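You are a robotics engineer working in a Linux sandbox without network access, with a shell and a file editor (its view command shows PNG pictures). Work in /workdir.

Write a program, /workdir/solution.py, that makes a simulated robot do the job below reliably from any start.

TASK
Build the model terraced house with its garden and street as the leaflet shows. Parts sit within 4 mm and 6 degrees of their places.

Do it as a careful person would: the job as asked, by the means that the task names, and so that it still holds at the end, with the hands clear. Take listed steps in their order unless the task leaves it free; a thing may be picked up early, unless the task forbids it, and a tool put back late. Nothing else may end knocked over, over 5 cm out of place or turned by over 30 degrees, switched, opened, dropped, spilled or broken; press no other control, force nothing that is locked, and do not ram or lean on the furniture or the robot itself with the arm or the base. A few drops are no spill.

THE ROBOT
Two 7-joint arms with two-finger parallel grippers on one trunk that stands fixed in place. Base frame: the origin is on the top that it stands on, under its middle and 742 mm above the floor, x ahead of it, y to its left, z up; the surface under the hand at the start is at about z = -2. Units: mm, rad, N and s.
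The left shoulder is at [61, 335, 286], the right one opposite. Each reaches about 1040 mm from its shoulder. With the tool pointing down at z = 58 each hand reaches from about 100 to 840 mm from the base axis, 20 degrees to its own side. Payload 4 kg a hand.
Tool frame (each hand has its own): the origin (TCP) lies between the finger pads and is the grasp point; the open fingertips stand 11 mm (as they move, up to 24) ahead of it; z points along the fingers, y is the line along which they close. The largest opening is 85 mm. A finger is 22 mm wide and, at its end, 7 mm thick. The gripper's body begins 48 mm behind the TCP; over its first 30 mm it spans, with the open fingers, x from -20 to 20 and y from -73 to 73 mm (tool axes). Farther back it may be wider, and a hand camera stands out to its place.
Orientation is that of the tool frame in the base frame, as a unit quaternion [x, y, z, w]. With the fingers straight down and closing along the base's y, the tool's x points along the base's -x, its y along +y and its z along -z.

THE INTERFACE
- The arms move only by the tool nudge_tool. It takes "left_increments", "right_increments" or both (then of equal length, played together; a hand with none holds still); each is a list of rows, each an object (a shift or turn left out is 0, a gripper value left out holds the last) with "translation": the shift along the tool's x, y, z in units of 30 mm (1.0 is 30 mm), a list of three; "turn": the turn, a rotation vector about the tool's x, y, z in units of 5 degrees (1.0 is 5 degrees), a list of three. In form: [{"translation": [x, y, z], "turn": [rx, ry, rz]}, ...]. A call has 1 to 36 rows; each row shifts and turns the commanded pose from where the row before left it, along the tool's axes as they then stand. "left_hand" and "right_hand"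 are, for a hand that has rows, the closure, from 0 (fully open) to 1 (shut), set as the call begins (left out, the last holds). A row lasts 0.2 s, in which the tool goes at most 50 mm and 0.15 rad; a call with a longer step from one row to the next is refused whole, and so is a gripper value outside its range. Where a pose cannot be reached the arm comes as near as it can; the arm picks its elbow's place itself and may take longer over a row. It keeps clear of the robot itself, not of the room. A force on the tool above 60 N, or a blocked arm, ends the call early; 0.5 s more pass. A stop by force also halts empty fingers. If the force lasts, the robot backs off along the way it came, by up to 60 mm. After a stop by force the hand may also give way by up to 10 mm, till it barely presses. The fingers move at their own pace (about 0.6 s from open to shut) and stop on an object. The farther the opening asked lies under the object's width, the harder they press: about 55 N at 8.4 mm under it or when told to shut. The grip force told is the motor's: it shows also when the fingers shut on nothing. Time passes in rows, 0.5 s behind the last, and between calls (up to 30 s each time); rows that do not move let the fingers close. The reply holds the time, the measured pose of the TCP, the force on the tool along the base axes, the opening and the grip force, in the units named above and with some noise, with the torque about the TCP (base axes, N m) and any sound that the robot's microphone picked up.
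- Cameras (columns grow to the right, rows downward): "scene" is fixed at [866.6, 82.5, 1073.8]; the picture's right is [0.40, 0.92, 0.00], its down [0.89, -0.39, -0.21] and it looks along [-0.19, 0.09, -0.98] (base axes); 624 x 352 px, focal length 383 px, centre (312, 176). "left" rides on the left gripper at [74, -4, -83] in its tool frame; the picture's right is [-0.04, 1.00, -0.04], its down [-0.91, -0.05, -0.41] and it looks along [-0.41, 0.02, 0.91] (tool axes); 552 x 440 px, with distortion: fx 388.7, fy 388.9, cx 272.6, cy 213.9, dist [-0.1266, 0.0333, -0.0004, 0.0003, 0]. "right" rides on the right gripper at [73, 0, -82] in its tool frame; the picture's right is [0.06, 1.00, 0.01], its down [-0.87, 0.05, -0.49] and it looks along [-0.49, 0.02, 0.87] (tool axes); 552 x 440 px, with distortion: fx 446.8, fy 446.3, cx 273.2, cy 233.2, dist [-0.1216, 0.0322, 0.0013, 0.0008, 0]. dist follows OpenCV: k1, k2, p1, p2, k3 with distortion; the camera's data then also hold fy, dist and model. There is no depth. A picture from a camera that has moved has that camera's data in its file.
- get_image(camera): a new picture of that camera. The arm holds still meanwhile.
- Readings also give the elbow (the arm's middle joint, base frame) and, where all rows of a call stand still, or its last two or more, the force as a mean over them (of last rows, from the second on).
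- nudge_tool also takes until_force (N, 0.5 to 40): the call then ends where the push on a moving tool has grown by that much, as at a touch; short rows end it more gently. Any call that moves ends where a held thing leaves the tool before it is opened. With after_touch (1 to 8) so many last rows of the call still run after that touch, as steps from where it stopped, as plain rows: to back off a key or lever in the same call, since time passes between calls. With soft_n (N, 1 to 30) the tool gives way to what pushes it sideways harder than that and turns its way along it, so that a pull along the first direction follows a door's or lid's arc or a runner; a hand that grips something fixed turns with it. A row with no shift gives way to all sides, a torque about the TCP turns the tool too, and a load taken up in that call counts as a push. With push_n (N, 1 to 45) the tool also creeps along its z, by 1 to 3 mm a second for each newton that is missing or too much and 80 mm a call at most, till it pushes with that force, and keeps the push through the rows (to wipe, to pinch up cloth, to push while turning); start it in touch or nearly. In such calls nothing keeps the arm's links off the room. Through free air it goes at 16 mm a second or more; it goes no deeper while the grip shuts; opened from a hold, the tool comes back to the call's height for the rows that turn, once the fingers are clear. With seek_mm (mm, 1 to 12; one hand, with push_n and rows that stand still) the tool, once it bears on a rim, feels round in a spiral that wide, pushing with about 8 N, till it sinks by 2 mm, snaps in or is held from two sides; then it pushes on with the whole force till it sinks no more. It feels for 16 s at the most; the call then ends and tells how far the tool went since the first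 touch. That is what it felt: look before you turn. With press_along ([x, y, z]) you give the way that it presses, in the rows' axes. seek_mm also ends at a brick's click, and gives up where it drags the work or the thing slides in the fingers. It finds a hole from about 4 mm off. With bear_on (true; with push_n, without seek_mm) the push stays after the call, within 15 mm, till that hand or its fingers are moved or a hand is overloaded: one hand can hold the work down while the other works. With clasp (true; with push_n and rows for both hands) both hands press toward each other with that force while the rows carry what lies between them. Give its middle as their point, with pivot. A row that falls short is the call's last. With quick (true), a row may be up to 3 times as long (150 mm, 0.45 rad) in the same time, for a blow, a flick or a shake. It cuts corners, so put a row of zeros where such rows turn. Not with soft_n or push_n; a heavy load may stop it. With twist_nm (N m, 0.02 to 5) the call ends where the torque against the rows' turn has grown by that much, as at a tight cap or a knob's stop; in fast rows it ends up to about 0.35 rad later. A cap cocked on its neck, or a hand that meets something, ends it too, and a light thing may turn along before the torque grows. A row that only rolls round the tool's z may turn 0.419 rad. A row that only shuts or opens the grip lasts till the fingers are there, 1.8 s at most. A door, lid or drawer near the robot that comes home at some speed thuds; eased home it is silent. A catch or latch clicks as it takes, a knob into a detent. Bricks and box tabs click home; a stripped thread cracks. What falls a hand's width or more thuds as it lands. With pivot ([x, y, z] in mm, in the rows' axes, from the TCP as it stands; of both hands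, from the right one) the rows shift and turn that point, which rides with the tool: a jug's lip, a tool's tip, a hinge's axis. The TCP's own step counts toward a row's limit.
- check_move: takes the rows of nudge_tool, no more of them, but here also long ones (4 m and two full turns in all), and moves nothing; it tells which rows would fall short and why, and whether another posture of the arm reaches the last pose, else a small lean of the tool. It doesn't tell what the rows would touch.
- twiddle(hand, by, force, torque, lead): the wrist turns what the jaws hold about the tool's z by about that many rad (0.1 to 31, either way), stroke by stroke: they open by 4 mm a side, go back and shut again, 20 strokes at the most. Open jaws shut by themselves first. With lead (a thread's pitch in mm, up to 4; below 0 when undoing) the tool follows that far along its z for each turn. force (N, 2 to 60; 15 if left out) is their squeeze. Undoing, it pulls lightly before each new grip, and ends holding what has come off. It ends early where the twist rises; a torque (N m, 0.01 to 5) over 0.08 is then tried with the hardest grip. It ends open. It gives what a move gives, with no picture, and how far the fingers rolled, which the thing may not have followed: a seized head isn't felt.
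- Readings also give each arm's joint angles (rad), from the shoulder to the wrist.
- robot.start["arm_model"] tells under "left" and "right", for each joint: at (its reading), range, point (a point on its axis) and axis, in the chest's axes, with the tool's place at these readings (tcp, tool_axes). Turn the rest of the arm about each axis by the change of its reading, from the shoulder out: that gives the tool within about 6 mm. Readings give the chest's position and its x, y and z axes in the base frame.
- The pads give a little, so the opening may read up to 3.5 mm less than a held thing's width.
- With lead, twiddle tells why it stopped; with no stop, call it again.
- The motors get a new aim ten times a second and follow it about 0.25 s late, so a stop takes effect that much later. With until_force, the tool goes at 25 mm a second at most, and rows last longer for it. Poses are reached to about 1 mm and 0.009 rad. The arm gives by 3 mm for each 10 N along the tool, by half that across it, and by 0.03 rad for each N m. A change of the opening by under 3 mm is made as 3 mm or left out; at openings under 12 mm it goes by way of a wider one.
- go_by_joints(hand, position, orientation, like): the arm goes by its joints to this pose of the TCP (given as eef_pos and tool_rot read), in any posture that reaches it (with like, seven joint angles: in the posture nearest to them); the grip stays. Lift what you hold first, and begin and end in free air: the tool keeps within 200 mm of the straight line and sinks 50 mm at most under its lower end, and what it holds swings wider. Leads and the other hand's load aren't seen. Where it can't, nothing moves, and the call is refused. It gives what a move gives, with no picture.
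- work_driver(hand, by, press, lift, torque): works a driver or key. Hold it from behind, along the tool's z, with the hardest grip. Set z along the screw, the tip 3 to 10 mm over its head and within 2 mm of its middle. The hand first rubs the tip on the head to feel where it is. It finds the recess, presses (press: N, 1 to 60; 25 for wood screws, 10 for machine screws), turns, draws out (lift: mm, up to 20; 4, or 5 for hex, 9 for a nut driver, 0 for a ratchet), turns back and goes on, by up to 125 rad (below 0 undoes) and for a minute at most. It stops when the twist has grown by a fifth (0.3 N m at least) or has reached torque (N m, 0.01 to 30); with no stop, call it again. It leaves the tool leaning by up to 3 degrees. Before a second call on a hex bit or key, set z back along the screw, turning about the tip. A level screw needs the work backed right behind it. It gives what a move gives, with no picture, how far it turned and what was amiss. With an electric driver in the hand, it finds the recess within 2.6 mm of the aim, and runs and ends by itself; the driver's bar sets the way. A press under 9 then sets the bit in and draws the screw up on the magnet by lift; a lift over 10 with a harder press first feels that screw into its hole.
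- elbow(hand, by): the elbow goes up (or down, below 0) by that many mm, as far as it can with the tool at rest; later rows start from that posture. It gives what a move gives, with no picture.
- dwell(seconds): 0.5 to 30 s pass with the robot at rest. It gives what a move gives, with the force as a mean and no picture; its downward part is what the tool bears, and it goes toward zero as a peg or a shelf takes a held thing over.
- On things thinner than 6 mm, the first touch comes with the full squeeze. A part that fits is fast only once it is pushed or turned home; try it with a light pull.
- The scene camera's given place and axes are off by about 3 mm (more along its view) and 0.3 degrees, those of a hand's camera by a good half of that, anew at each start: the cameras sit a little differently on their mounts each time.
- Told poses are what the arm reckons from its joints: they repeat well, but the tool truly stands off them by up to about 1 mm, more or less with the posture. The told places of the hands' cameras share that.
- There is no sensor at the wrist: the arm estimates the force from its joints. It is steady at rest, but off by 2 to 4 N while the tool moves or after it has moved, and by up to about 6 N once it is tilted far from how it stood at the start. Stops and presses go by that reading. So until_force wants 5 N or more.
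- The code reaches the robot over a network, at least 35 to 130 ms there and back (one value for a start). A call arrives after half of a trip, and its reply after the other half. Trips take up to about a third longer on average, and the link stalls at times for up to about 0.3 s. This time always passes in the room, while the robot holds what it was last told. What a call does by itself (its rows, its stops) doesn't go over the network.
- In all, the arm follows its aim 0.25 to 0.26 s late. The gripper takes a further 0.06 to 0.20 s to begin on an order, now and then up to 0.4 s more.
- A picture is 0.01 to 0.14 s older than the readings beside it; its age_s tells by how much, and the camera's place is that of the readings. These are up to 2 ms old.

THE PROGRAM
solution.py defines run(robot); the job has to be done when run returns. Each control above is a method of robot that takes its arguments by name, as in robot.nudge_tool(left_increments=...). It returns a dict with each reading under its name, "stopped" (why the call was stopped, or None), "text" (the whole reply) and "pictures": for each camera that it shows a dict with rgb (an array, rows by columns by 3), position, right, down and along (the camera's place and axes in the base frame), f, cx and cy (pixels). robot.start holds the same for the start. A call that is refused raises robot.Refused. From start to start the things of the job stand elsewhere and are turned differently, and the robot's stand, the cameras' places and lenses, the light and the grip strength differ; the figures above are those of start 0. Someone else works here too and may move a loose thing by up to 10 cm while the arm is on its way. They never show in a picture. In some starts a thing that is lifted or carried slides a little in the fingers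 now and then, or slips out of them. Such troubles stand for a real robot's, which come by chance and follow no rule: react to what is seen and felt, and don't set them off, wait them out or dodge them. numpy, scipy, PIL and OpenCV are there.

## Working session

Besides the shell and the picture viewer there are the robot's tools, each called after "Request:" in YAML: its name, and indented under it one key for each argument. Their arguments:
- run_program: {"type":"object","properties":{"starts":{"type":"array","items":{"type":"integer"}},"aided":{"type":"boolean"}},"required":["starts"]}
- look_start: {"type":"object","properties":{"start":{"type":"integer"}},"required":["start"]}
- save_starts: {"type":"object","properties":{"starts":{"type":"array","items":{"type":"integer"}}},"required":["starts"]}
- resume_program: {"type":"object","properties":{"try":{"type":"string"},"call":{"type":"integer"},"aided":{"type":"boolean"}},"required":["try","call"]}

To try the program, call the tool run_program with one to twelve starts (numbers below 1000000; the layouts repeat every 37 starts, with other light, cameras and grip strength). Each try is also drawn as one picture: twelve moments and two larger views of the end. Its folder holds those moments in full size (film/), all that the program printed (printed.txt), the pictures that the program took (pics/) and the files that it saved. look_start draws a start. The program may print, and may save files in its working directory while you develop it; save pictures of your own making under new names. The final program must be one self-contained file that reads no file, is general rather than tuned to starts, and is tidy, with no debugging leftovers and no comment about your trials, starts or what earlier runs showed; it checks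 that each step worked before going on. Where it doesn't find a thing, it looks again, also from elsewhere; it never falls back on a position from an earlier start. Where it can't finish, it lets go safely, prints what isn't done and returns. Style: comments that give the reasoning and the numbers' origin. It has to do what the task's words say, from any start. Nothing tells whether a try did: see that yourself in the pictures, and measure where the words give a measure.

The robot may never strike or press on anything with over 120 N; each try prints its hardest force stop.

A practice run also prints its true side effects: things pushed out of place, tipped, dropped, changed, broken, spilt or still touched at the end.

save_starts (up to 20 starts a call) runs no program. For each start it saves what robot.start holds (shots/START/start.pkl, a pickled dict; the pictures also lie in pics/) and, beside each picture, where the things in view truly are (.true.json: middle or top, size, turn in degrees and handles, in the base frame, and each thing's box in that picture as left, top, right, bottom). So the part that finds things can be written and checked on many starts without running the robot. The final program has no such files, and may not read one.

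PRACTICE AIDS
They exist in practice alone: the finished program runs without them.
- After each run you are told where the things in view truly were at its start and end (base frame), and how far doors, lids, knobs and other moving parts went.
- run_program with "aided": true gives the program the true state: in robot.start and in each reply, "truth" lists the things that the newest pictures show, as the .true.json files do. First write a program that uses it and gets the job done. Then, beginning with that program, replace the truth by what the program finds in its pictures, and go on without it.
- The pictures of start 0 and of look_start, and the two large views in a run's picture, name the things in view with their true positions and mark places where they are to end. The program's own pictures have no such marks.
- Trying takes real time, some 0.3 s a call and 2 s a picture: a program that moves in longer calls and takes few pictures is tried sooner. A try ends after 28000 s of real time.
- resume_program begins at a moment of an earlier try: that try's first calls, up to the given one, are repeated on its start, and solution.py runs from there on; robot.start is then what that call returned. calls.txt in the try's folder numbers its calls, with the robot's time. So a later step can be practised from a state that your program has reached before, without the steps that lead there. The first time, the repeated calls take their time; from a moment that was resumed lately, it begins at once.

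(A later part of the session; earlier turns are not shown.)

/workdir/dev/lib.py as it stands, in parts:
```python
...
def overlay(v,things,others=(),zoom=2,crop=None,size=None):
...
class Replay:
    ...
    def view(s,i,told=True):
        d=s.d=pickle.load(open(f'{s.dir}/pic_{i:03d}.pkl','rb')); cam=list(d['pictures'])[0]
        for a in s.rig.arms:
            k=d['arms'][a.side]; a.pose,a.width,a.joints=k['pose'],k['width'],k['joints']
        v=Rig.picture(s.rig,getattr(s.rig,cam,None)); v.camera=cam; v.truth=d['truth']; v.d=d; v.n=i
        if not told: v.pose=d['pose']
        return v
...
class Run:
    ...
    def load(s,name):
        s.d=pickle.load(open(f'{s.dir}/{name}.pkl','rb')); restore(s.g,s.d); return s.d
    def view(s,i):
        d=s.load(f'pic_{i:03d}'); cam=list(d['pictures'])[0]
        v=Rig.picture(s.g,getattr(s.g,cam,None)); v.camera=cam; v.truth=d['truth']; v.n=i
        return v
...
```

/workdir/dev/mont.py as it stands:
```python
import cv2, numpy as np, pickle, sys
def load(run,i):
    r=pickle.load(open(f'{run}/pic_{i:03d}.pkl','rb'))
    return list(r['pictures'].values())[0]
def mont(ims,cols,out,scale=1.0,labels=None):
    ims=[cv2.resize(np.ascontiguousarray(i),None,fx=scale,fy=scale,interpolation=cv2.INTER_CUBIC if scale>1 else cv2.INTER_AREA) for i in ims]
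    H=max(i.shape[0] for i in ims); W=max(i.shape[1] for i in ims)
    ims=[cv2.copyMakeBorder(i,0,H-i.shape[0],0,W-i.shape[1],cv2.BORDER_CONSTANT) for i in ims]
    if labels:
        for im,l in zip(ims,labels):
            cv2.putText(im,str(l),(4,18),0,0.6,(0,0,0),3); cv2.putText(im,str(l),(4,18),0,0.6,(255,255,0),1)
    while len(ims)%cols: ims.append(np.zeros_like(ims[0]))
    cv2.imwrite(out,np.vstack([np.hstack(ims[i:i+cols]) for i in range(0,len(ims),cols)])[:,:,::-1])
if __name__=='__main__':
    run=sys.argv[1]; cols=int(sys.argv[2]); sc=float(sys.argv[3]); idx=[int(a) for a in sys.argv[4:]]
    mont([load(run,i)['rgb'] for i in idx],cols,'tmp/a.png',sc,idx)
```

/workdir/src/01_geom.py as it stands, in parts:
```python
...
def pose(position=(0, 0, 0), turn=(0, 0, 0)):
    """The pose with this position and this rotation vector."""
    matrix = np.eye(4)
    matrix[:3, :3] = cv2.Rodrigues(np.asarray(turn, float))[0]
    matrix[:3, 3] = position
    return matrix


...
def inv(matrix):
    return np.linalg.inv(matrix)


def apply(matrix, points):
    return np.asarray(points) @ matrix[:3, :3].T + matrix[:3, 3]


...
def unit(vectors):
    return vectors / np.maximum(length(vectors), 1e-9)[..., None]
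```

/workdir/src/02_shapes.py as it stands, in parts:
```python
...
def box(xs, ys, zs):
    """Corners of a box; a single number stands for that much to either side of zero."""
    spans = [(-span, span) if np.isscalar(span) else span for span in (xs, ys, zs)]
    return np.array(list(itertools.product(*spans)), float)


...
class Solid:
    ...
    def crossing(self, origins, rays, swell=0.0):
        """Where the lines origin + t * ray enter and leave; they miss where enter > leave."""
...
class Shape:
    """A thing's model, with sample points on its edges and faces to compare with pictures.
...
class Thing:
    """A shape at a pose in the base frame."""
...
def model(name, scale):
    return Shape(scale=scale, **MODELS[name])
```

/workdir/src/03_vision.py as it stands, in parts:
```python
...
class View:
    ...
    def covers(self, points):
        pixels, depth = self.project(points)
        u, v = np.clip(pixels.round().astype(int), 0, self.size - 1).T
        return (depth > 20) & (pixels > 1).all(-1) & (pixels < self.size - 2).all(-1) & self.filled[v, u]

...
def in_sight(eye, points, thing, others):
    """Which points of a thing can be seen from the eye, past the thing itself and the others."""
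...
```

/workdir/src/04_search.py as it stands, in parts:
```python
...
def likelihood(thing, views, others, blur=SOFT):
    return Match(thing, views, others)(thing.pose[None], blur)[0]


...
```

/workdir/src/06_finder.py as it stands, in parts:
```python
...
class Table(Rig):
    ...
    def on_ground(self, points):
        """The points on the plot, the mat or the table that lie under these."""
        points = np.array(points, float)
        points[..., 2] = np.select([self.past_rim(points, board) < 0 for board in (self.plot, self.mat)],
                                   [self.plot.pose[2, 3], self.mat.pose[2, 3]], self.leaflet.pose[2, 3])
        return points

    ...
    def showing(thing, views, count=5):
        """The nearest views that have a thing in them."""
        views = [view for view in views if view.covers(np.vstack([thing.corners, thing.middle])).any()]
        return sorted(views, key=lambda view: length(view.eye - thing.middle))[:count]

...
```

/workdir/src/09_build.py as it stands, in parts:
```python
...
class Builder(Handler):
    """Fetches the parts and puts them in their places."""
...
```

```bash
cd /workdir && cat src/07_grips.py src/08_handling.py
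```

```text
# ---------------------------------------------------------------------------------------------
# Choosing grips
# ---------------------------------------------------------------------------------------------

def wall_pinches(half):
    return [(Y, box(half, 2, (0, WALL_HEIGHT))), (Z, box(half, 2, (0, WALL_HEIGHT)))]


# Where a part can be pinched: the line along which the fingers close, and the block between them.
PINCHES = {
    **{name: wall_pinches(66.4) for name in LONG_WALLS},
    "plain wall": wall_pinches(46.4),
    "roof": [(Y, box(18, 3, (49.5, 62.5)))],
    "bay window": [(X, box(24, (0, 12), (0, 46))), (Y, box(15, 12, (0, 46)))],
    "bay roof": [(X, box(26, (0, 5), (0, 11))), (Y, box(17, (-14, 12), (0, 11)))],
    "path": [(axis, box(13, 21, (0, 10))) for axis in (X, Y)],
    "stack": [(axis, box(11, 20, (0, 24))) for axis in (X, Y)],
    "railing": [(axis, box(34, 6, (0, 12.7))) for axis in (X, Y)],
    "pot": [(Y, box(3, 7.3, (0, 19)))],
    "pillar box": [(Y, box(3, 10.2, (24, 40)))],
    "tree": [(Y, box(4, 14.7, (31, 49)))],
    "lamp": [(Y, box(4, 7.3, (0, 13))), (Y, box(2.5, 2.8, (20, 60))), (Y, box(2, 8.3, (66, 80)))],
}


@lru_cache(maxsize=None)
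def grips(name, scale):
    """All grips on a part: the tool's poses in the part's frame, the openings and how poor each is."""
    found, middle = [], model(name, scale).middle
    for axis, block in PINCHES[name]:
        low, high = block.min(0) * scale, block.max(0) * scale
        width, counts = (high - low) @ axis, np.where(axis, 1, np.ceil(high - low)).astype(int)
        face = low + (high - low) * (np.indices(counts).reshape(3, -1).T + 0.5) / counts    # a point a square mm
        for angle in np.arange(0, 360, 5) * DEG:
            along = rotate(pose(turn=angle * axis), Y if axis[2] else -Z)
            axes = frame((low + high) / 2, np.cross(axis, along), axis, along)
            across, _, deep = apply(inv(axes), face).T
            shares = np.array([0.3] if name in ROUND else [0.15, 0.3, 0.5, 0.7, 0.85, 0.95])
            for aside in (across.max() + PAD_HALF_WIDTH - 3) * np.r_[0, shares, -shares]:
                under = np.abs(across - aside) < PAD_HALF_WIDTH
                first, last = deep[under].min() - 0.5, deep[under].max() + 0.5
                # The tips stop a millimetre short of the face that the part would rest on.
                ground = np.argmax(np.abs(along))
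                floor = ((high - low)[ground] / 2 - 1.1 - PAD_HALF_WIDTH * abs(axes[ground, 0])
                         - aside * axes[ground, 0] * np.sign(along[ground])) / abs(along[ground])
                for tip in {min(floor, first + depth) for depth in (20, 15, 11)} | {min(last, first + 20)}:
                    touched = face[under & (deep < tip)]
                    if len(touched) >= min(len(face) / 4, 50):
                        lever = length((touched.mean(0) - middle)[:2])
                        poor = 60 / len(touched) + (lever / 30) ** 2 + abs(aside) / 200 + 0.12 * (tip > floor - 1)
                        tool = axes @ pose((aside, 0, tip - fingertip(width)))
                        found += [(tool @ pose(turn=roll * Z), width, poor) for roll in (0, np.pi)[:1 + (name in ONE_WAY)]]
    return tuple(np.array(column) for column in zip(*found))


def symmetries(name):
    return poses(np.zeros(3), np.outer(np.arange(0, 2 * np.pi - 0.01, period(name) or 20 * DEG), Z))


def backed(tool, distance):
    return tool @ pose(-distance * Z)


class Stance(NamedTuple):
    """One way to hold a part: the tool's pose, the part's pose in it, and the opening for the approach."""
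    cost: float
    tool: np.ndarray = None
    hold: np.ndarray = None
    width: float = 0.0
    opening: float = 0.0


class Access:
    """The ways in which a hand can come to a part at one pose, hold it and lift it by `rise`."""

    def __init__(self, part, scale, others, rise):
        self.part, self.rise = part, rise
        self.others = [other for other in others if length(other.middle - part.middle) < other.shape.radius + 450]
        self.grips, self.widths, self.poorness = grips(part.name, scale)
        self.tools = part.pose @ symmetries(part.name) @ self.grips[:, None]
        self.rough, self.crowding = lru_cache(None)(self.rough), lru_cache(None)(self.crowding)

    def shun(self, tools):
        """Makes grips the poorer, the more their attitude is like that of these."""
        for tool in tools:
            unlike = ((self.grips - tool)[:, :3, :3] ** 2).sum((1, 2))
            self.poorness = self.poorness + 0.5 * np.exp(-unlike / 0.05)

    def rough(self, arm):
        """For each grip and each way round, the cost of leaning, stretching and reaching to the other arm's side."""
        lean = np.arccos(np.clip(-self.tools[..., 2, 2], -1, 1)) / DEG
        stretch = np.maximum(arm.stretch(backed(self.tools, 30)), arm.stretch(raised(self.tools, self.rise)))
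        across = np.maximum(-self.tools[..., 1, 3] * np.sign(arm.shoulder[1]), 0)
        return np.where((lean < 62) & (stretch < -3),
                        (lean / 50) ** 2 + (np.maximum(stretch + 40, 0) / 60) ** 2 + (across / 300) ** 4, np.inf)

    def crowding(self, grip, way):
        """The cost of the narrowest gap round the hand as it comes and goes, and the opening to come with."""
        tool, width, best = self.tools[grip, way], self.widths[grip], (np.inf, 0.0)
        shut = Thing("hand", hand_shape(round(width + 1)), tool)
        if shut.gap(self.others, 1) < 0.7 or shut.gap([self.part], 0) < -0.3:
            return best
        lifted = 7.0
        for height in np.arange(5, self.rise, 14):
            lifted = shut.at(raised(tool, height)).gap(self.others, lifted)
        for spare in (16, 8) if lifted > 1.5 else ():
            opening, gap = min(width + spare, WIDEST), lifted
            for distance in (5, 15, 30, 45):
                gap = Thing("hand", hand_shape(round(opening)), backed(tool, distance)).gap(self.others, gap)
            if gap > 1.5:
                best = min(best, (((7 - gap) / 4) ** 2 + (16 - spare) / 50, opening))
        return best

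    def stance(self, arm, grip, limit=np.inf):
        """The best way round for this arm and grip, if it costs under the limit."""
        best, rough = Stance(limit), self.rough(arm)[grip]
        for way in np.argsort(rough):
            if rough[way] >= best.cost - 0.03:
                break
            crowding, opening = self.crowding(grip, way)
            if rough[way] + crowding < best.cost:
                tool = self.tools[grip, way]
                cost = rough[way] + crowding + arm.strain([raised(tool, self.rise), tool], self.others)
                if cost < best.cost:
                    best = Stance(cost, tool, inv(self.grips[grip]), self.widths[grip], opening)
        return best if best.cost < limit else Stance(np.inf)


class Plan(NamedTuple):
    cost: float
    arm: Arm
    stances: list


def best_grip(arms, *accesses, least=np.inf):
    """The arm, and its stances with one grip, that serve all these accesses best; or None."""
    poorness, best = accesses[0].poorness, None
    bounds = np.array([poorness + sum(access.rough(arm).min(1) for access in accesses) for arm in arms])
    for tried, (side, grip) in enumerate(zip(*np.unravel_index(np.argsort(bounds, axis=None), bounds.shape))):
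        if bounds[side, grip] >= least - min(0.1 + 0.01 * tried, 0.4):    # good enough
            break
        cost, stances = poorness[grip], []
        for access in accesses:
            stances.append(access.stance(arms[side], grip, least - cost))
            cost += stances[-1].cost
            if cost >= least:
                break
        else:
            best, least = Plan(cost, arms[side], stances), cost
    return best


# ---------------------------------------------------------------------------------------------
# Picking parts up and putting them down
# ---------------------------------------------------------------------------------------------

class Handler(Table):
    """Gets a part into a hand, however it lies, with a grip that will do for its place."""

    LIFT = 30.0                                          # mm straight up, which clears the mat's fittings

    def access(self, part, where, rise, also=()):
        return Access(part.at(where), self.scale, [*self.obstacles(part), *also], rise)

    def sight(self, arm, part, stance, standoff, play):
        """Brings the open hand close to a part, and makes sure of the part's pose from there, within the play.
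        Returns the tool's pose for the grip."""
        self.set_width(arm, min(stance.opening + 25, WIDEST))      # wider at first, to see past the fingers
        self.go(arm, backed(stance.tool, standoff))
        self.move(arm, [arm.pose])
        view, others, expected = self.picture(arm), self.obstacles(part), stance.tool @ stance.hold
        seen = part.at(expected)
        play.members = [seen]
        search(seen, [view], others, play, (BROAD, SOFT, SOFT), 80)
        fit([seen], [view], [play], others, (4, 3, 2))
        match = likelihood(seen, [view], others) / usual_match(part.name)
        log("  hover", view.n, round(match, 2), seen.middle - part.at(expected).middle, turn_between(expected, seen.pose) / DEG)
        snap(self, [view], [part], seen.pose)  # DEV
        if match < 0.45 or not near(seen.pose, expected, 3.5 * play.spread[0], 6):
            raise Mishap(f"the {part.name} is not where it was")
        part.pose = seen.pose
        self.set_width(arm, stance.opening)
        return seen.pose @ inv(stance.hold)

    def grip(self, arm, part, stance, tool):
        """Brings the fingers gently round a part, and shuts them on it."""
        way_in = line(arm.pose, backed(tool, 25), 5) + line(backed(tool, 25), tool, 4)
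        self.move(arm, way_in + [tool], until_force=8)
        if near(arm.pose, tool, 2.5, 2):
            tips = apply(tool, box(PAD_HALF_WIDTH, stance.width / 2, [fingertip(stance.width)] * 2))
            clear = (tips - self.on_ground(tips))[:, 2].min()
            if clear < 2:
                # A flat part leaves no height to spare, so the ground is felt for. The tips swing down as they shut.
                swing = (fingertip(stance.width) - fingertip(arm.width)) * -tool[2, 2]
                if self.move(arm, line(arm.pose, raised(arm.pose, -clear - swing - 4), 1.3), until_force=6):
                    log("  ground", round(arm.pose[2, 3] - (tool[2, 3] - clear - swing), 2))
                    tool = raised(tool, arm.pose[2, 3] + swing + 0.5 - tool[2, 3])
                self.move(arm, [raised(arm.pose, tool[2, 3] - arm.pose[2, 3] + extra) for extra in (2.5, 1.3, 0, 0)])
            self.set_width(arm, 0)
            log("  shut", arm.width, round(stance.width, 1), (arm.pose - tool)[:3, 3])
            # The opening may read up to 3.5 mm less than the width held.
            if max(stance.width - 3.5, 1.5) < arm.width < stance.width + 2:
                arm.load, arm.grip, arm.hold = part, stance.hold, stance.hold
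                return
            self.set_width(arm, stance.opening)
        self.move(arm, line(arm.pose, backed(arm.pose, 45), 10))
        raise Mishap(f"the fingers did not get a proper hold of the {part.name}")

    def take(self, arm, part, stance):
        """Grips a part that stands or lies free, and lifts it clear of the ground."""
        inside = fingertip(stance.opening) - apply(stance.hold, part.shape.corners)[:, 2].min()
        tool = self.sight(arm, part, stance, min(inside, 45) + 20, Play([], pose(part.middle), (1.3, 1.3, 0), (0, 0, 1)))
        self.grip(arm, part, stance, tool)
        unstuck = raised(arm.pose, 6)
        self.move(arm, line(arm.pose, unstuck, 2) + line(unstuck, raised(arm.pose, self.LIFT), 6))

    def let_go(self, arm, opening):
        """Opens the fingers and draws them off the part."""
        part = arm.unload()
        self.set_width(arm, opening)
        self.move(arm, line(arm.pose, backed(arm.pose, 45), 10))
        return part

    def lower(self, arm, target):
        """Lowers the load straight down till it bears: slowly at first, and again where it is due to.
        Returns how far above the target it then is."""
        start, goal = arm.pose, target @ inv(arm.hold)
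        drop = start[2, 3] - goal[2, 3]
        depths = [0.0]
        while depths[-1] < drop + 4:
            depths.append(depths[-1] + (3.5 if 7 < depths[-1] < drop - 12 else 1.2))
        before = arm.force  # DEV
        for first in range(1, len(depths), 12):          # each call steers back onto the line
            stretch = [raised(start, -depth) for depth in depths[first:first + 12]]
            # A touch just as a call ends shows only in the height.
            if self.move(arm, stretch, until_force=6) or arm.pose[2, 3] > stretch[-1][2, 3] + 1.5:
                break
        log("  lower", round(drop, 1), "left", round(arm.pose[2, 3] - goal[2, 3], 1), arm.force - before, (arm.pose - start)[:2, 3])
        return arm.pose[2, 3] - goal[2, 3]

    def stages(self, part):
        """Upright poses for a part, at various headings, on free spots of the mat within easy reach."""
        spots = apply(self.mat.pose, lattice(*(self.mat.shape.high[:2] - 45), 20))
        taken = np.vstack([apply(other.pose, other.shape.cage[::3]) for other in self.obstacles(part)])
        taken = taken[taken[:, 2] > self.mat.pose[2, 3] + 3, :2]
        room = np.array([length(taken - spot[:2]).min() for spot in spots]) - length(part.shape.high[:2])
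        stretch = np.min([length(spots - arm.shoulder) for arm in self.arms], axis=0)
        cost = stretch / 4 + length(spots - self.plot.middle) / 8 - np.minimum(room, 50)
        cost[(room < 15) | (self.past_rim(spots, self.plot) < 0)] = np.inf
        for _ in range(5):
            spot = spots[cost.argmin()]
            for heading in np.arange(0, period(part.name) or 0.1, np.pi / 4) if np.isfinite(cost.min()) else ():
                stage = pose(spot - self.plot.pose[:3, 3]) @ self.plot.pose @ pose(turn=heading * Z)
                if self.free(part.at(stage), part):
                    yield stage
            cost[length(spots - spot) < 60] = np.inf

    def put_aside(self, arm):
        """Stands the load on a free spot."""
        opening = min(arm.width + 16, WIDEST)
        for stage, way in itertools.product(self.stages(arm.load), symmetries(arm.load.name)):
            tool = stage @ way @ inv(arm.hold)
            if arm.hand(raised(tool, 3), opening).gap(self.obstacles(), 2) >= 2 and self.travel(arm, raised(tool, 20)):
                self.lower(arm, stage @ way)
                self.let_go(arm, opening)
                return
        raise Mishap(f"there is no room to put the {arm.load.name} down")

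    def restage(self, part, placing, least):
        """Stands a part on a free spot, so turned that one grip takes it from there to its place. Says whether
        there is such a spot."""
        picking = self.access(part, part.pose, self.LIFT)
        for stage in self.stages(part):
            staging = self.access(part, stage, self.LIFT)
            plan = best_grip(self.arms, staging, picking)
            if plan and best_grip(self.arms, placing, staging, least=least):
                _, arm, (down, up) = plan
                log(" restage", stage[:3, 3], arm.side)
                self.take(arm, part, up)
                self.go(arm, raised(down.tool, 20))
                self.lower(arm, down.tool @ down.hold)
                self.let_go(arm, down.opening).pose = stage
                return True
        return False

    def hand_over(self, part, placing):
        """Picks a lying part up with one hand, and passes it to the other. Returns that arm and its stance at
        the place, or None where the part has no room for two hands."""
        picking, options = self.access(part, part.pose, self.LIFT), []
        for taker, giver in (self.arms, self.arms[::-1]):
            # They meet high between the arms, with the part's top toward the taker and its upper side toward the giver.
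            toward = [np.sign(arm.shoulder[1]) * Y + Z for arm in (taker, giver)]
            turn = Rotation.align_vectors(toward, [Z, part.pose[2, :3] + 0.01 * Y], [1, 0.001])[0].as_rotvec()
            meeting = pose((520, 0, 300), turn) @ pose(-part.shape.middle)
            fingers = Shape([(box(24, 25, (0, 150)) + part.shape.middle, "black")])      # room for the taker
            giving = best_grip([giver], picking, self.access(part, meeting, 0, [Thing("hand", fingers, meeting)]))
            if giving:
                hand = giver.hand(giving.stances[1].tool, giving.stances[1].opening)
                widened = [hand.at(hand.pose @ pose(aside * X)) for aside in (-12, 12)]
                taking = best_grip([taker], placing, self.access(part, meeting, 0, widened))
                options += [(giving, taking)] * bool(taking)
        if not options:
            return None
        giving, taking = min(options, key=lambda plans: plans[0].cost + plans[1].cost)
        (_, giver, (up, give)), (_, taker, (down, take)) = giving, taking
        log(" handover", giver.side, round(giving.cost, 2), round(taking.cost, 2), inv(up.hold)[:3, 3], inv(take.hold)[:3, 3], take.tool[:3, 2])
        self.take(giver, part, up)
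        self.park(taker)
        self.go(giver, give.tool)
        play = Play([], pose(part.at(take.tool @ take.hold).middle - take.tool[:3, 3]) @ take.tool, (2.5, 2.5, 1), 1)
        self.grip(taker, part, take, self.sight(taker, part, take, 70, play))
        self.let_go(giver, give.opening)
        self.move(taker, line(taker.pose, backed(taker.pose, 50), 15))
        self.park(giver)
        return taker, down
```

```bash
cd /workdir && cat src/09_build.py; cat dev/trace.py dev/f3.py dev/lib.py lg.sh rs.sh
```

```text
# ---------------------------------------------------------------------------------------------
# The build
# ---------------------------------------------------------------------------------------------

class Place(NamedTuple):
    """Where a part goes on the plot or the roof, and the top of the grooves or pegs that take it."""
    name: str
    position: tuple
    entry: float
    host: str = "plot"
    heading: float = 0.0


def storey(height, front, back):
    return [*[Place("plain wall", (side * HALF_FRONT, HOUSE_Y, height), POST_TOP, heading=np.pi / 2) for side in (1, -1)],
            Place(front, (0, HOUSE_Y - HALF_SIDE, height), POST_TOP), Place(back, (0, HOUSE_Y + HALF_SIDE, height), POST_TOP)]


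# The leaflet's steps 2 to 10. Of step 3 the path comes first, while there is room beside it.
LEAFLET = [
    *storey(0, "door wall", "yard wall"),
    Place("path", (*PATH, 0), SHORT_PEG),
    Place("bay window", (*BAY, 0), LONG_PEG),
    Place("bay roof", (*BAY, 46), LONG_PEG),
    *storey(WALL_HEIGHT, "window wall", "window wall"),
    Place("roof", (0, HOUSE_Y, POST_TOP - PLUG), POST_TOP),
    Place("stack", (CHIMNEY_X, 0, CHIMNEY_Z), CHIMNEY_PEG, "roof"),
    *[Place("pot", (CHIMNEY_X, side, CHIMNEY_Z + 24), CHIMNEY_PEG, "roof") for side in (-11, 11)],
    *[Place("railing", (*where, 0), SHORT_PEG) for where in RAILINGS],
    Place("tree", (*TREE, 0), SHORT_PEG),
    Place("pillar box", (*PILLAR_BOX, 0), SHORT_PEG),
    Place("lamp", (*LAMP, 0), SHORT_PEG),
]


class Builder(Handler):
    """Fetches the parts and puts them in their places."""

    HOVER, POISE = 18.0, 3.0                             # mm over the pegs or grooves for the first and last look

    def __init__(self, robot):
        super().__init__(robot)
        self.part = None                                 # the part being worked on
        self.tried_grips, self.tried_sights = [], []     # in this step; a new attempt prefers others

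    def host(self, place):
        return next(thing for thing in self.things if thing.name == place.host)

    def goal(self, place):
        return self.host(place).pose @ pose(np.array(place.position) * self.scale, place.heading * Z)

    def depth(self, place):
        """How far a part goes down its pegs or grooves."""
        return (place.entry - place.position[2]) * self.scale

    # --- Measuring a part against its place ---

    def watch(self, arm, tools, focus):
        """Brings the other hand's camera to where it sees the load and the focus points from the side, clear of
        this arm at all of these poses."""
        watcher, target, things = self.other(arm), focus.mean(0), self.obstacles()
        postures = arm.follow(arm.joints, tools) or [arm.joints] * len(tools)
        pieces = [piece for tool, joints in zip(tools, postures) for piece in arm.body(tool, joints)]
        part, own_sight, options = pieces[3], unit(target - (tools[0] @ arm.mount)[:3, 3]), []
        for bearing, rise in itertools.product(np.arange(0, 360, 15) * DEG, np.array([22, 32, 42, 55]) * DEG):
            out = np.cos(rise) * np.array([np.cos(bearing), np.sin(bearing), np.tan(rise)])
            seen = [in_sight(target + 300 * out, points, part, things + pieces[:3]).mean()
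                    for points in (focus, apply(part.pose, part.shape.points[:60]))]
            poor = (out @ own_sight) ** 2 - 2 * seen[0] - 3 * np.sqrt(seen[1])
            poor += sum(0.7 * (out @ sight > 0.95) for sight in self.tried_sights)
            for distance, roll in itertools.product((210, 260, 320, 390), (0, 1, -1)):
                # The camera hangs upside down, which keeps the wrist high.
                post = watcher.looking(target + distance * out, target, roll * np.cross(out, Z) - Z)
                if watcher.stretch(post) < -15:
                    low = max(self.CEILING - watcher.hand(post, WIDEST).corners[:, 2].min(), 0)
                    options.append((poor + distance / 250 + rise / 2 + 0.15 * abs(roll) + low / 80, out, post))
        if watcher.width < WIDEST - 3:
            self.set_width(watcher, WIDEST)
        for cost, out, post in sorted(options, key=lambda option: option[0]):
            hand = watcher.hand(post)
            if (hand.gap(things, 30) >= 30 and hand.gap(pieces, 50) >= 50 and watcher.strain([post], things) < 0.5
                    and all(piece.gap(pieces, 50) >= 50 for piece in watcher.body(post, watcher.postures([post])[0]))
                    and self.travel(watcher, post)):
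                log("  watch", round(cost, 2), (post @ watcher.mount)[:3, 3] - target)
                self.move(watcher, [watcher.pose])
                self.tried_sights.append(out)
                return
        dump(self, "watch", arm=arm.side, tools=tools, focus=focus)  # DEV
        raise Mishap(f"the other hand cannot get a view of the {part.name}")

    def carry_along(self, host, before):
        """Moves what is built on a host as the host has moved."""
        for part in [part for part, under in self.built.items() if under is host]:
            was, part.pose = part.pose, host.pose @ inv(before) @ part.pose
            self.carry_along(part, was)

    def both_views(self, arm, host):
        """Views from this hand and the other. The two arms disagree by a few mm, so the host is put where this
        hand sees it, and the other's view is shifted to agree."""
        own, side, before = self.picture(arm), self.picture(self.other(arm)), host.pose
        others, rounds = [thing for thing in self.things if thing is not host], (BROAD, SOFT, SOFT, SHARP, SHARP)
        search(host, [own], others, Play([], pose(arm.pose[:3, 3]), (1.5, 1.5, 0), (0, 0, 0.4)), rounds, 80)
        self.carry_along(host, before)
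        seen = host.at(host.pose)
        search(seen, [side], others, Play([], host.pose, 2, 0), rounds, 80)
        side.pose = host.pose @ inv(seen.pose) @ side.pose
        side.hands[0].pose = side.pose @ inv(side.arm.mount)
        return own, side

    def measure(self, arm, host, focus):
        """Finds how the load sits in the fingers and where its place is. Both are taken from the same two
        pictures, so that the cameras' and the arms' own errors cancel."""
        part, spot, pinch = arm.load, pose(focus.mean(0)), backed(arm.pose, 8 - fingertip(arm.width))
        # Flat pads let a part slide and pivot between them; only a round one can also tilt toward either.
        wobble = 1.0 if part.name in ROUND else 0.0
        slip = arm.hold @ inv(arm.grip)
        slip = pose(slip[:3, 3] * (1, wobble, 1), turn_between(np.eye(4), slip) * (wobble, 1, wobble))
        part.pose = arm.pose @ slip @ arm.grip
        was, first = arm.pose @ arm.grip, host.pose  # DEV
        views = own, side = self.both_views(arm, host)
        guesses, before = (part.at(part.pose), part.at(raised(arm.pose @ arm.grip, -3))), host.pose
        part.pose = max(guesses, key=lambda guess: search(
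            guess, views, self.obstacles(), Play([], pinch, (1.5, 0.3, 4), (wobble, 2 + wobble, wobble)),
            (BROAD, BROAD, SOFT, SOFT, SHARP, SHARP), 150)).pose
        fit([part, host], views, [Play([part], pinch, (1.5, 0.3, 1.5), (wobble, 1.5, wobble)),
                                  Play([host], spot, (1.5, 1.5, 0.3), (0, 0, 0.5)),
                                  Play([own], pinch, 0.2, 0.03), Play([side], spot, 1.0, 0.1)],
            self.things, (3, 2, 2, 1.5, 1.5), focus)
        log("  measure", own.n, "part", (part.pose - was)[:3, 3], turn_between(was, part.pose) / DEG, "host", (host.pose - first)[:3, 3], round(turn_between(first, host.pose)[2] / DEG, 2), "side", apply(side.pose @ inv(side.arm.pose @ side.arm.mount), spot[:3, 3]) - spot[:3, 3], "m", np.array([likelihood(t, [v], self.things) for t in (part, host) for v in views]))
        arm.hold = inv(arm.pose) @ part.pose
        self.carry_along(host, before)
        snap(self, views, [part, host])  # DEV

    def in_place(self, part, views):
        """Whether the views show a part where it belongs."""
        trial = part.at(part.pose)
        search(trial, views, self.obstacles(part), Play([], pose(part.middle), 0.8, 0.3), (SOFT, SOFT, SHARP), 60)
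        log("  in place", part.name, views[0].n, round(self.judge(trial, views, part), 2), (trial.pose - part.pose)[:3, 3])
        snap(self, views, [part], trial.pose)  # DEV
        return self.judge(trial, views, part) > 0.3

    # --- One step of the leaflet ---

    def seat(self, arm, place, stance, nudges):
        """Carries the load to its place, lines it up, and lowers it; where it bears too early, it tries again
        with each of the nudges to the side. Says whether the part went home."""
        part, host, depth = arm.load, self.host(place), self.depth(place)
        way_round = min(symmetries(part.name),
                        key=lambda way: length(turn_between(self.goal(place) @ way, stance.tool @ stance.hold)))

        def target(height=0.0):
            return raised(self.goal(place) @ way_round, height)

        def tool(height):
            return target(height) @ inv(arm.hold)

        foot = part.shape.corners[part.shape.corners[:, 2] < 0.1]
        focus = np.vstack([apply(target(depth + gap), foot[::1 + len(foot) // 8]) for gap in (0.5, 4)])
        self.go(arm, tool(depth + self.HOVER))
        self.watch(arm, [tool(depth + 4), tool(depth + self.HOVER), tool(0)], focus)
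        self.measure(arm, host, focus)
        for nudge in nudges:
            for _ in range(3):                           # till two measurings in a row agree
                poised = tool(depth + self.POISE)
                self.move(arm, line(arm.pose, poised, 6) + [poised])
                self.measure(arm, host, focus)
                if near(poised @ arm.hold, target(depth + self.POISE), 1.0, 1.0):
                    break
            self.settle(arm, pose(nudge) @ tool(depth + self.POISE))
            log("  off", (arm.pose @ arm.hold - target(depth + self.POISE))[:3, 3], turn_between(target(), arm.pose @ arm.hold) / DEG)
            short, before = self.lower(arm, target()), depth - 2
            while 3 < short < before - 2:                # it has gone in, and merely rubs
                short, before = self.lower(arm, target()), short
            home = short < min(4.5, depth / 2)
            if home and part.name in ROUND:              # it may have swung aside, and come down next to its peg
                self.measure(arm, host, focus)
                home = length((part.pose - target())[:2, 3]) < 4
            if home:
                return True
            self.move(arm, line(arm.pose, raised(arm.pose, depth + 8 - short), 5))
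        return False

    def fetch(self, place):
        """Picks up the handiest part for a place. Returns the arm and its stance at the place."""
        for _ in range(5):
            parts = [part for part in self.loose() if part.name == place.name]
            if not parts:
                self.find_anywhere()
                raise Mishap(f"no {place.name} is to be found")
            placing = self.access(parts[0], self.goal(place), self.depth(place) + self.HOVER)
            placing.shun(self.tried_grips)
            ideal = best_grip(self.arms, placing)
            if not ideal:
                raise Unfinished(f"no hand gets at the place of the {place.name}")
            plans = {part: best_grip(self.arms, placing, self.access(part, part.pose, self.LIFT), least=ideal.cost + 3.5)
                     for part in parts}
            self.part = part = min(parts, key=lambda part: plans[part].cost if plans[part] else np.inf)
            if not self.review(plans[part].arm if plans[part] else self.nearer_arm(part.middle), part):
                self.clear_away()
            elif plans[part]:
                _, arm, (down, up) = plans[part]
                log(" plan", arm.side, part.middle, "w", round(up.width), "tip", apply(inv(up.hold), fingertip(up.width) * Z), "cost", round(up.cost, 2), round(down.cost, 2), "z", down.tool[:3, 2])
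                self.tried_grips.append(inv(up.hold))
                self.take(arm, part, up)
                return arm, down
            else:
                passed = place.name.endswith("wall") and self.hand_over(part, placing)
                if passed:
                    return passed
                if not self.restage(part, placing, ideal.cost + 3):
                    raise Mishap(f"no hand can bring the {place.name} to its place")
                self.clear_away()
        raise Mishap(f"the {place.name} does not stay put")

    def attempt(self, place):
        """Fetches a part, seats it, lets it go and makes sure that it stays."""
        arm, stance = self.fetch(place)
        # Grooves and holes take a part that is up to 0.8 mm off, so the nudges are about that far apart.
        rounds = np.zeros((2, 3)), [np.zeros(3), *ring(0.9, 0, sides=4)[1:]], [np.zeros(3), *ring(1.7, 0, sides=7)[1:]]
        if not any(self.seat(arm, place, stance, nudges) for nudges in rounds):
            raise Mishap(f"the {place.name} does not go in")
        part = self.let_go(arm, stance.opening)
        self.built[part], part.pose = self.host(place), self.goal(place)
        stays = self.in_place(part, self.both_views(arm, self.host(place)))
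        self.clear_away()
        if not stays:
            log("  DOUBT")

    def recover(self):
        """Empties the hands, and finds again the part that a mishap befell, and whatever it has upset."""
        for arm in self.arms:
            if arm.load:
                self.park(self.other(arm))
                self.put_aside(arm)
        if self.part in self.loose():
            self.part.pose[2, 3] += (self.on_ground(self.part.corners) - self.part.corners)[:, 2].max()
        self.clear_away()
        if self.part in self.loose():
            self.review(self.nearer_arm(self.part.middle), self.part, lost=True)
            self.clear_away()

    def step(self, place):
        """Puts one part in its place, beginning afresh after each mishap."""
        self.part, self.tried_grips, self.tried_sights, trouble = None, [], [], None
        for _ in range(6):
            try:
                if trouble:
                    self.recover()
                log("==", place.name)
                dump(self, "step")  # DEV
                return self.attempt(place)
            except (Mishap, self.robot.Refused) as mishap:
                log("MISHAP", mishap)
                trouble = mishap
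        raise Unfinished(trouble)

    def build(self):
        try:
            self.survey()
            for place in LEAFLET[len(self.built):]:
                self.step(place)
        except (Unfinished, self.robot.Refused) as trouble:
            left = ", ".join(place.name for place in LEAFLET[len(self.built):])
            print(f"Not finished: {trouble}. Not in place: {left}.")
            with contextlib.suppress(Mishap, self.robot.Refused):
                self.part = None
                self.recover()
        else:
            print("The house is built.")


def run(robot):
    Builder(robot).build()

# ---- development only ----
import pickle as _pk, time as _tm, traceback as _tb
np.set_printoptions(precision=2,suppress=True,linewidth=200,legacy='1.25')
_T0=_tm.time(); _S={'n':0,'t':0,'c':0,'truth':None}
def log(*a):
    with open('log.txt','a') as f: print(f"[{_S['c']} {_S['t']:.0f}s]",*a,file=f)
class _Spy:
    def __init__(s,r): s.r=r; s.start=r.start; s.Refused=r.Refused
    def __getattr__(s,n):
        def call(**k):
            r=getattr(s.r,n)(**k); _S['c']+=1; _S['t']=r.get('time_s',_S['t']); _S['truth']=r.get('truth',_S['truth']); _S['last']=r
            if n!='get_image':
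                h=k.get('hand') or ('left' if 'left_increments' in k else 'right')
                with open('moves.txt','a') as f: print(_S['c'],_S['t'],n[:5],h[0],len(k.get(h+'_increments',[])),{a:b for a,b in k.items() if not isinstance(b,list)},r[h+'_eef_pos'],'F',r[h+'_ft_force'],'w',r[h+'_width'],r[h+'_grasp_force'],'q',np.array(r[h+'_joint angles']),r['stopped'] or '',[l for l in r['text'].split('\n') if 'sound' in l or 'heard' in l] or '',file=f)
            return r
        return call
_pic=Rig.picture
def _picture(self,arm=None):
    v=_pic(self,arm); r=_S['last']; v.n=_S['n']
    _pk.dump(dict(pictures=r['pictures'],truth=r.get('truth'),pose=v.pose,call=_S['c'],**state(self)),open(f"pic_{_S['n']:03d}.pkl",'wb')); _S['n']+=1
    return v
Rig.picture=_picture
def snap(g,views,things,at=None):
    _pk.dump(dict(views=[(v.n,v.pose) for v in views],things=[(t.name,at if at is not None and t is things[0] else t.pose) for t in g.things],drawn=[g.things.index(t) for t in things],scale=g.scale),open(f"snap_{views[0].n:03d}.pkl",'wb'))
def state(g):
    return dict(things=[(t.name,t.pose) for t in g.things],scale=g.scale,built=[(g.things.index(a),g.things.index(b)) for a,b in g.built.items()],missing=g.missing,
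        arms={a.side:dict(pose=a.pose,width=a.width,joints=a.joints,hold=a.hold,grip=a.grip,mount=a.mount,load=a.load and g.things.index(a.load)) for a in g.arms})
def dump(g,tag,**k): _pk.dump(dict(**state(g),**k),open(f"{tag}_{_S['c']}.pkl",'wb'))
_run=run
def run(robot):
    _pk.dump(robot.start,open('start.pkl','wb')); _S['truth']=robot.start.get('truth')
    try: _run(_Spy(robot))
    except Exception: log(_tb.format_exc()); print(_tb.format_exc()[-90:])
    print(f"real {_tm.time()-_T0:.0f} cpu {_tm.process_time():.0f} sim {_S['t']:.0f} pics {_S['n']}")
import lib
from lib import *
M={}
def lg(*a):
    if a[0]=='  find': M.setdefault(a[1],[]).append(a[2][2] if a[2] else 0)
lib.log=lg
for st in sys.argv[1:]:
    r=Replay(f'008_start{st}'); g=r.rig=Builder(r)
    g.lay_out(r.view(0)); g.right.trim_camera(r.view(1)); g.left.trim_camera(r.view(10))
    V=[r.view(i) for i in range(2,19) if i!=10]; g.measure_kit(V)
    g.missing=[name for name,(count,_) in KIT.items() for _ in range(count)]
    g.find_parts(V,apply(g.mat.pose,lattice(*(g.mat.shape.high[:2]+100),4)),False); g.tell_walls_apart(V)
    pickle.dump(([(t.name,t.pose) for t in g.things],g.scale,[a.mount for a in g.arms]),open(f'../tmp/w{st}.pkl','wb'))
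    print(st,g.missing,flush=True)
for k,v in M.items(): print(k,np.sort(v))
import glob, pickle, sys, time
for _f in sorted(glob.glob('/workdir/src/*.py')): exec(compile(open(_f).read(),_f,'exec'))
from mont import mont
log=print
np.set_printoptions(precision=2,suppress=True,linewidth=160)
def oldview(run,i,start,width=85.2):
    r=pickle.load(open(f'/workdir/runs/{run}/pic_{i:03d}.pkl','rb')); h,p=list(r['pictures'].items())[0]
    s=pickle.load(open(f'/workdir/shots/{start}/start.pkl','rb'))
    v=View(p); v.camera=h; v.truth=r.get('truth')
    if h!='scene':
        T=pose(s[h+'_eef_pos'],Rotation.from_quat(s[h+'_tool_rot']).as_rotvec())
        v.mount=inv(T)@View(s['pictures'][h]).pose
        v.tool=v.pose@inv(v.mount); v.hands=[Thing('hand',hand_shape(width),v.tool)]
    return v
def overlay(v,things,others=(),zoom=2,crop=None,size=None):
    P=[]
    for t in things:
        pts,st=v.outline(t,[*things,*others]); P.append(v.project(pts)[0])
    P=np.vstack(P); lo=np.zeros(2); hi=v.size
    if crop is not None:
        Q=P if crop is True else v.project(apply(crop.pose,crop.shape.corners))[0]
        if len(Q):
            c=(Q.min(0)+Q.max(0))/2; r=min((Q.max(0)-Q.min(0)).max()/2+12,300); lo=c-r; hi=c+r
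            if size: zoom=size/(2*r)
    M=np.array([[zoom,0,-lo[0]*zoom],[0,zoom,-lo[1]*zoom]])
    im=cv2.warpAffine(v.rgb,M,tuple(np.round((hi-lo)*zoom).astype(int)),flags=cv2.INTER_CUBIC)
    for p in (P-lo)*zoom: cv2.circle(im,tuple(np.round(p*16).astype(int)),14,(0,255,255),-1,cv2.LINE_AA,4)
    return im
NAMES={'model house plot':'plot','yard wall':'yard wall','front door wall':'door wall','two window wall':'window wall','plain brick wall':'plain wall','bay window':'bay window','bay roof':'bay roof','slate roof':'roof','chimney stack':'stack','chimney pot':'pot','tiled path':'path','garden railing':'railing'}
SC=[.992,.937,.945,.963,.940,.996,.988,.926,.943,.975,.963,.978]
def truth_things(T,s):
    out=[]
    for t in T:
        if t['name'] not in NAMES: continue
        n=NAMES[t['name']]; sh=model(n,s); R=pose(turn=(0,0,t['yaw']*DEG))
        c=np.array(t['centre']); c[2]=t['foot_top_z'][0]-sh.low[2]+sh.middle[2]
        th=Thing(n,sh,pose(c)@R@pose(-sh.middle)); th.t=t; out.append(th)
    return out
def ortho(V,T,xs,ys,z=0,res=1.0,grid=50):
    gx,gy=np.meshgrid(np.arange(*xs,res),np.arange(*ys,res)[::-1]); P=apply(T,np.stack([gx,gy,gx*0+z],-1).reshape(-1,3))
    best=np.full(len(P),1e9); out=np.zeros((len(P),3),np.uint8)
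    for v in V:
        ok=v.covers(P); px=v.project(P)[0]; d=length((P-v.eye)[:,:2])+1000*((px[:,1]>270)&(abs(px[:,0]-296)>120))*(v.camera!='scene')+500*(v.camera=='scene')
        k=ok&(d<best); best[k]=d[k]
        out[k]=cv2.remap(v.rgb,px.reshape(*gx.shape,2).astype(np.float32),None,cv2.INTER_LINEAR).reshape(-1,3)[k]
    im=out.reshape(*gx.shape,3).copy()
    for x in range(-1000,1001,grid):
        u=int((x-xs[0])/res); cv2.line(im,(u,0),(u,8),(255,255,0),1); cv2.putText(im,str(x),(u+2,20),0,0.4,(255,255,0),1)
        w=int((ys[1]-x)/res); cv2.line(im,(0,w),(8,w),(255,255,0),1); cv2.putText(im,str(x),(10,w+4),0,0.4,(255,255,0),1)
        for y in range(-1000,1001,grid): cv2.circle(im,(u,int((ys[1]-y)/res)),1,(255,255,0),-1)
    return im
class Replay:
    def __init__(s,run):
        s.dir=glob.glob(f'/workdir/runs/{run}')[0]; s.start=pickle.load(open(s.dir+'/start.pkl','rb')); s.rig=Rig(s); s.count=len(glob.glob(s.dir+'/pic_*.pkl'))
    def get_image(s,camera): return s.d
    def view(s,i,told=True):
        d=s.d=pickle.load(open(f'{s.dir}/pic_{i:03d}.pkl','rb')); cam=list(d['pictures'])[0]
        for a in s.rig.arms:
            k=d['arms'][a.side]; a.pose,a.width,a.joints=k['pose'],k['width'],k['joints']
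        v=Rig.picture(s.rig,getattr(s.rig,cam,None)); v.camera=cam; v.truth=d['truth']; v.d=d; v.n=i
        if not told: v.pose=d['pose']
        return v
def world(st,pre='w'):
    r=Replay(f'008_start{st}'); g=r.rig=TOP(r); g.dbg={}
    W,g.scale,trims=pickle.load(open(f'/workdir/tmp/{pre}{st}.pkl','rb'))
    for a,t in zip(g.arms,trims): a.trim=t
    g.things=[Thing(n,Shape([(box(900, 900, (-30, 0)), "wood")], pitch=100) if n=='table' else model(n,1.0 if n=='leaflet' else g.scale),p) for n,p in W]
    g.plot,g.mat,g.leaflet=g.things[:3]
    V=[r.view(i) for i in range(2,19) if i!=10]
    return r,g,V
TOP=Table

def restore(g,d):
    g.scale=d['scale']
    g.things=[Thing(n,Shape([(box(900, 900, (-30, 0)), "wood")], pitch=100) if n=='table' else model(n,1.0 if n=='leaflet' else g.scale),p) for n,p in d['things']]
    if len(g.things)>2: g.plot,g.mat,g.leaflet=g.things[:3]
    g.built={g.things[a]:g.things[b] for a,b in d['built']}; g.missing=list(d['missing'])
    for a in g.arms:
        k=d['arms'][a.side]; a.pose,a.width,a.joints,a.hold,a.mount=k['pose'],k['width'],k['joints'],k['hold'],k['mount']; a.grip=k.get('grip',a.hold); a.load=k['load'] and g.things[k['load']]
class Run:
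    def __init__(s,run):
        s.dir=glob.glob(f'/workdir/runs/{run}')[0]; s.start=pickle.load(open(s.dir+'/start.pkl','rb')); s.g=Builder(s)
    def get_image(s,camera): return s.d
    def load(s,name):
        s.d=pickle.load(open(f'{s.dir}/{name}.pkl','rb')); restore(s.g,s.d); return s.d
    def view(s,i):
        d=s.load(f'pic_{i:03d}'); cam=list(d['pictures'])[0]
        v=Rig.picture(s.g,getattr(s.g,cam,None)); v.camera=cam; v.truth=d['truth']; v.n=i
        return v
def snap(*a,**k): pass
dump=snap
#!/bin/bash
# ./lg.sh RUN [from-pattern]: compact log
sed -n "/${2:-==}/,\$p" /workdir/runs/$1/log.txt | sed '/Traceback/,$d' | tr -s ' ' | sed 's/\[ /[/g; s/ \]/]/g; s/ [0-9]*s\]/]/' | cut -c1-200
#!/bin/bash
# ./rs.sh RUN CALL [dev files]: build a solution that resumes from step_CALL.pkl of that run
cd /workdir; R=$1; C=$2; shift; shift
python3 - <<PY
import base64,re
src=open('dev/lib.py').read(); a=src.index('def restore'); b=src.index('class Run')
blob=base64.b64encode(open('runs/$R/step_$C.pkl','rb').read())
open('tmp/resume.py','w').write('\n'+src[a:b]+f'''
def _survey(self):
    import base64,pickle
    restore(self,pickle.loads(base64.b64decode({blob!r}))); _S['c']+=$C
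    for a in self.arms: a.read(self.robot.start)
Table.survey=_survey
_init=Rig.__init__
def _rig(self,robot):
    for c in ('left','right'): robot.start['pictures'][c]=robot.get_image(camera=c)['pictures'][c]
    _pk.dump(robot.start,open('start.pkl','wb'))
    _init(self,robot)
Rig.__init__=_rig
''')
PY
./mk.sh tmp/resume.py "$@"
```

```bash
cd /workdir/dev && cat > b1.py <<'E'
import lib
from lib import *
r=Replay('008_start39'); g=r.rig=Builder(r)
W,g.scale,mounts=pickle.load(open('../tmp/w39.pkl','rb'))
for a,m in zip(g.arms,mounts): a.mount=m
g.things=[Thing(n,Shape([(box(900, 900, (-30, 0)), "wood")], pitch=100) if n=='table' else model(n,1.0 if n=='leaflet' else g.scale),p) for n,p in W]
g.plot,g.mat,g.leaflet=g.things[:3]
for t in g.things: print(t.name,t.pose[:3,3])
V=[r.view(i) for i in range(2,19) if i!=10]
t=Thing('tree',model('tree',g.scale),pose(g.on_ground([365,494,0])))
for v in g.showing(t,V):
    pts=apply(t.pose,t.shape.spots[:100])
    print(v.n,v.eye,v.covers(pts).mean(),[(o.name,in_sight(v.eye,pts,t,[o]).mean()) for o in g.things+v.hands if in_sight(v.eye,pts,t,[o]).mean()<in_sight(v.eye,pts,t,[]).mean()],in_sight(v.eye,pts,t,[]).mean(), likelihood(t,[v],g.things))
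ims=[overlay(v,[t],crop=None,zoom=1) for v in g.showing(t,V)]
cv2.imwrite('../tmp/a.png',np.hstack(ims[:3])[...,::-1])
E
python3 b1.py
```

```text
plot [523.94 168.47  17.96]
mat [568.77 178.     7.1 ]
leaflet [328.96 -56.15   0.01]
table [328.96 -56.15   0.01]
roof [470.52 396.3    7.1 ]
door wall [610.64 -39.14   7.1 ]
yard wall [541.62 -29.09   7.1 ]
window wall [665.94 -37.26   7.1 ]
window wall [476.94 -33.49   7.1 ]
plain wall [ 580.28 -185.11    7.1 ]
plain wall [ 537.46 -175.44    7.1 ]
plain wall [ 492.21 -166.28    7.1 ]
plain wall [ 673.45 -167.5     7.1 ]
bay window [605.37 343.25   7.1 ]
bay roof [431.59 557.     7.1 ]
railing [682.62 259.98   7.1 ]
railing [633.09 462.     7.1 ]
pillar box [564.09 491.92   7.1 ]
stack [619.99 553.77   7.1 ]
path [538.81 628.93   0.01]
lamp [485.6  564.69   7.1 ]
pot [714.73  63.23   7.1 ]
pot [642.48 -72.97   7.1 ]
12 [451.8  466.89 330.57] 1.0 [('hand', np.float64(0.0))] 0.55 0.0
11 [444.11 605.57 331.98] 1.0 [('hand', np.float64(0.0))] 0.56 0.0
13 [458.4  329.88 332.17] 1.0 [('hand', np.float64(0.0))] 0.51 0.0
```

View /workdir/tmp/a.png

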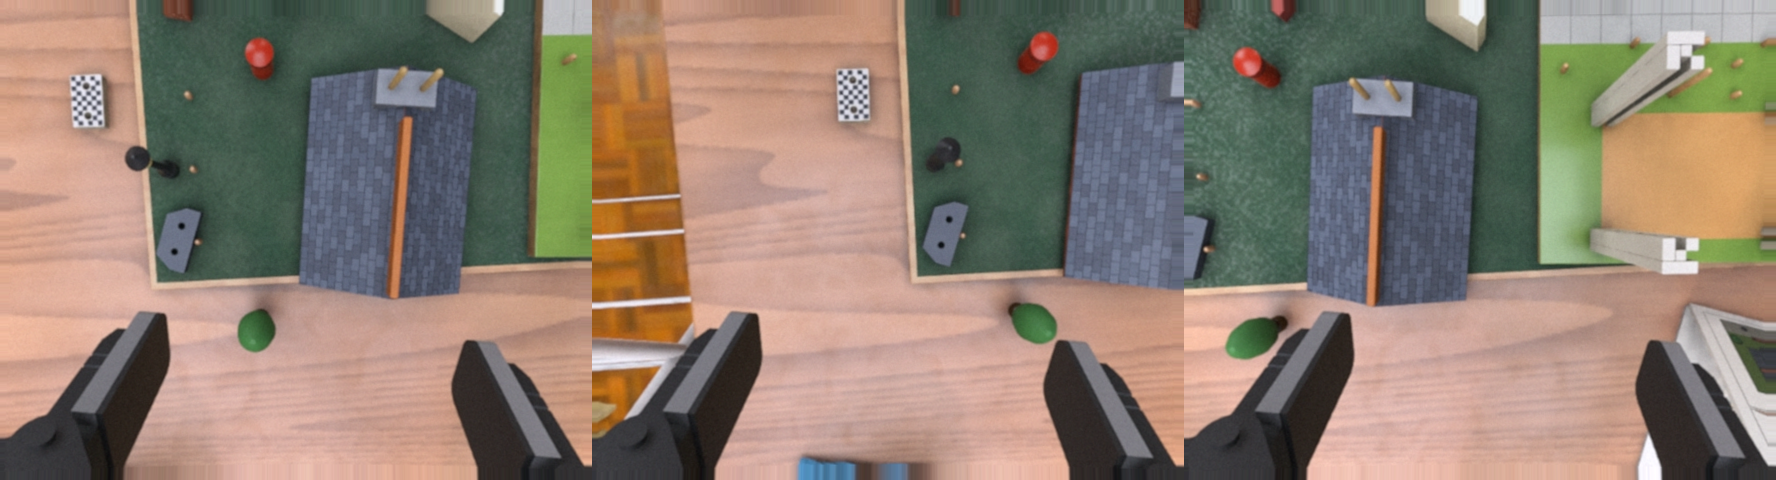

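```bash
cd /workdir/dev && cat >> b1.py <<'E'
for v in g.showing(t,V):
    pts=apply(t.pose,t.shape.spots[:100])
    print(v.d['arms']['left']['width'])
    for k,h in enumerate(v.hands):
        into=inv(h.pose); eye=apply(into,v.eye); P=apply(into,pts); rays=unit(P-eye)
        for i,s in enumerate(h.shape.solids):
            e,l=s.crossing(eye,rays); b=(0<e)&(e<l)
            if b.any(): print(v.n,k,h.name,i,b.mean(),e[b].min(),eye,s.low,s.high)
E
python3 b1.py | tail -12
```

```text
lamp [485.6  564.69   7.1 ]
pot [714.73  63.23   7.1 ]
pot [642.48 -72.97   7.1 ]
12 [451.8  466.89 330.57] 1.0 [('hand', np.float64(0.0))] 0.55 0.0
11 [444.11 605.57 331.98] 1.0 [('hand', np.float64(0.0))] 0.56 0.0
13 [458.4  329.88 332.17] 1.0 [('hand', np.float64(0.0))] 0.51 0.0
85.3
12 0 hand 8 1.0 0.8126719947596706 [ 82.64  -4.03 -81.09] [  36.  -22. -126.] [ 98.  22. -77.]
85.3
11 0 hand 8 1.0 1.1866850601583654 [ 82.64  -4.03 -81.09] [  36.  -22. -126.] [ 98.  22. -77.]
85.3
13 0 hand 8 1.0 0.7203908315300779 [ 82.64  -4.03 -81.09] [  36.  -22. -126.] [ 98.  22. -77.]
```

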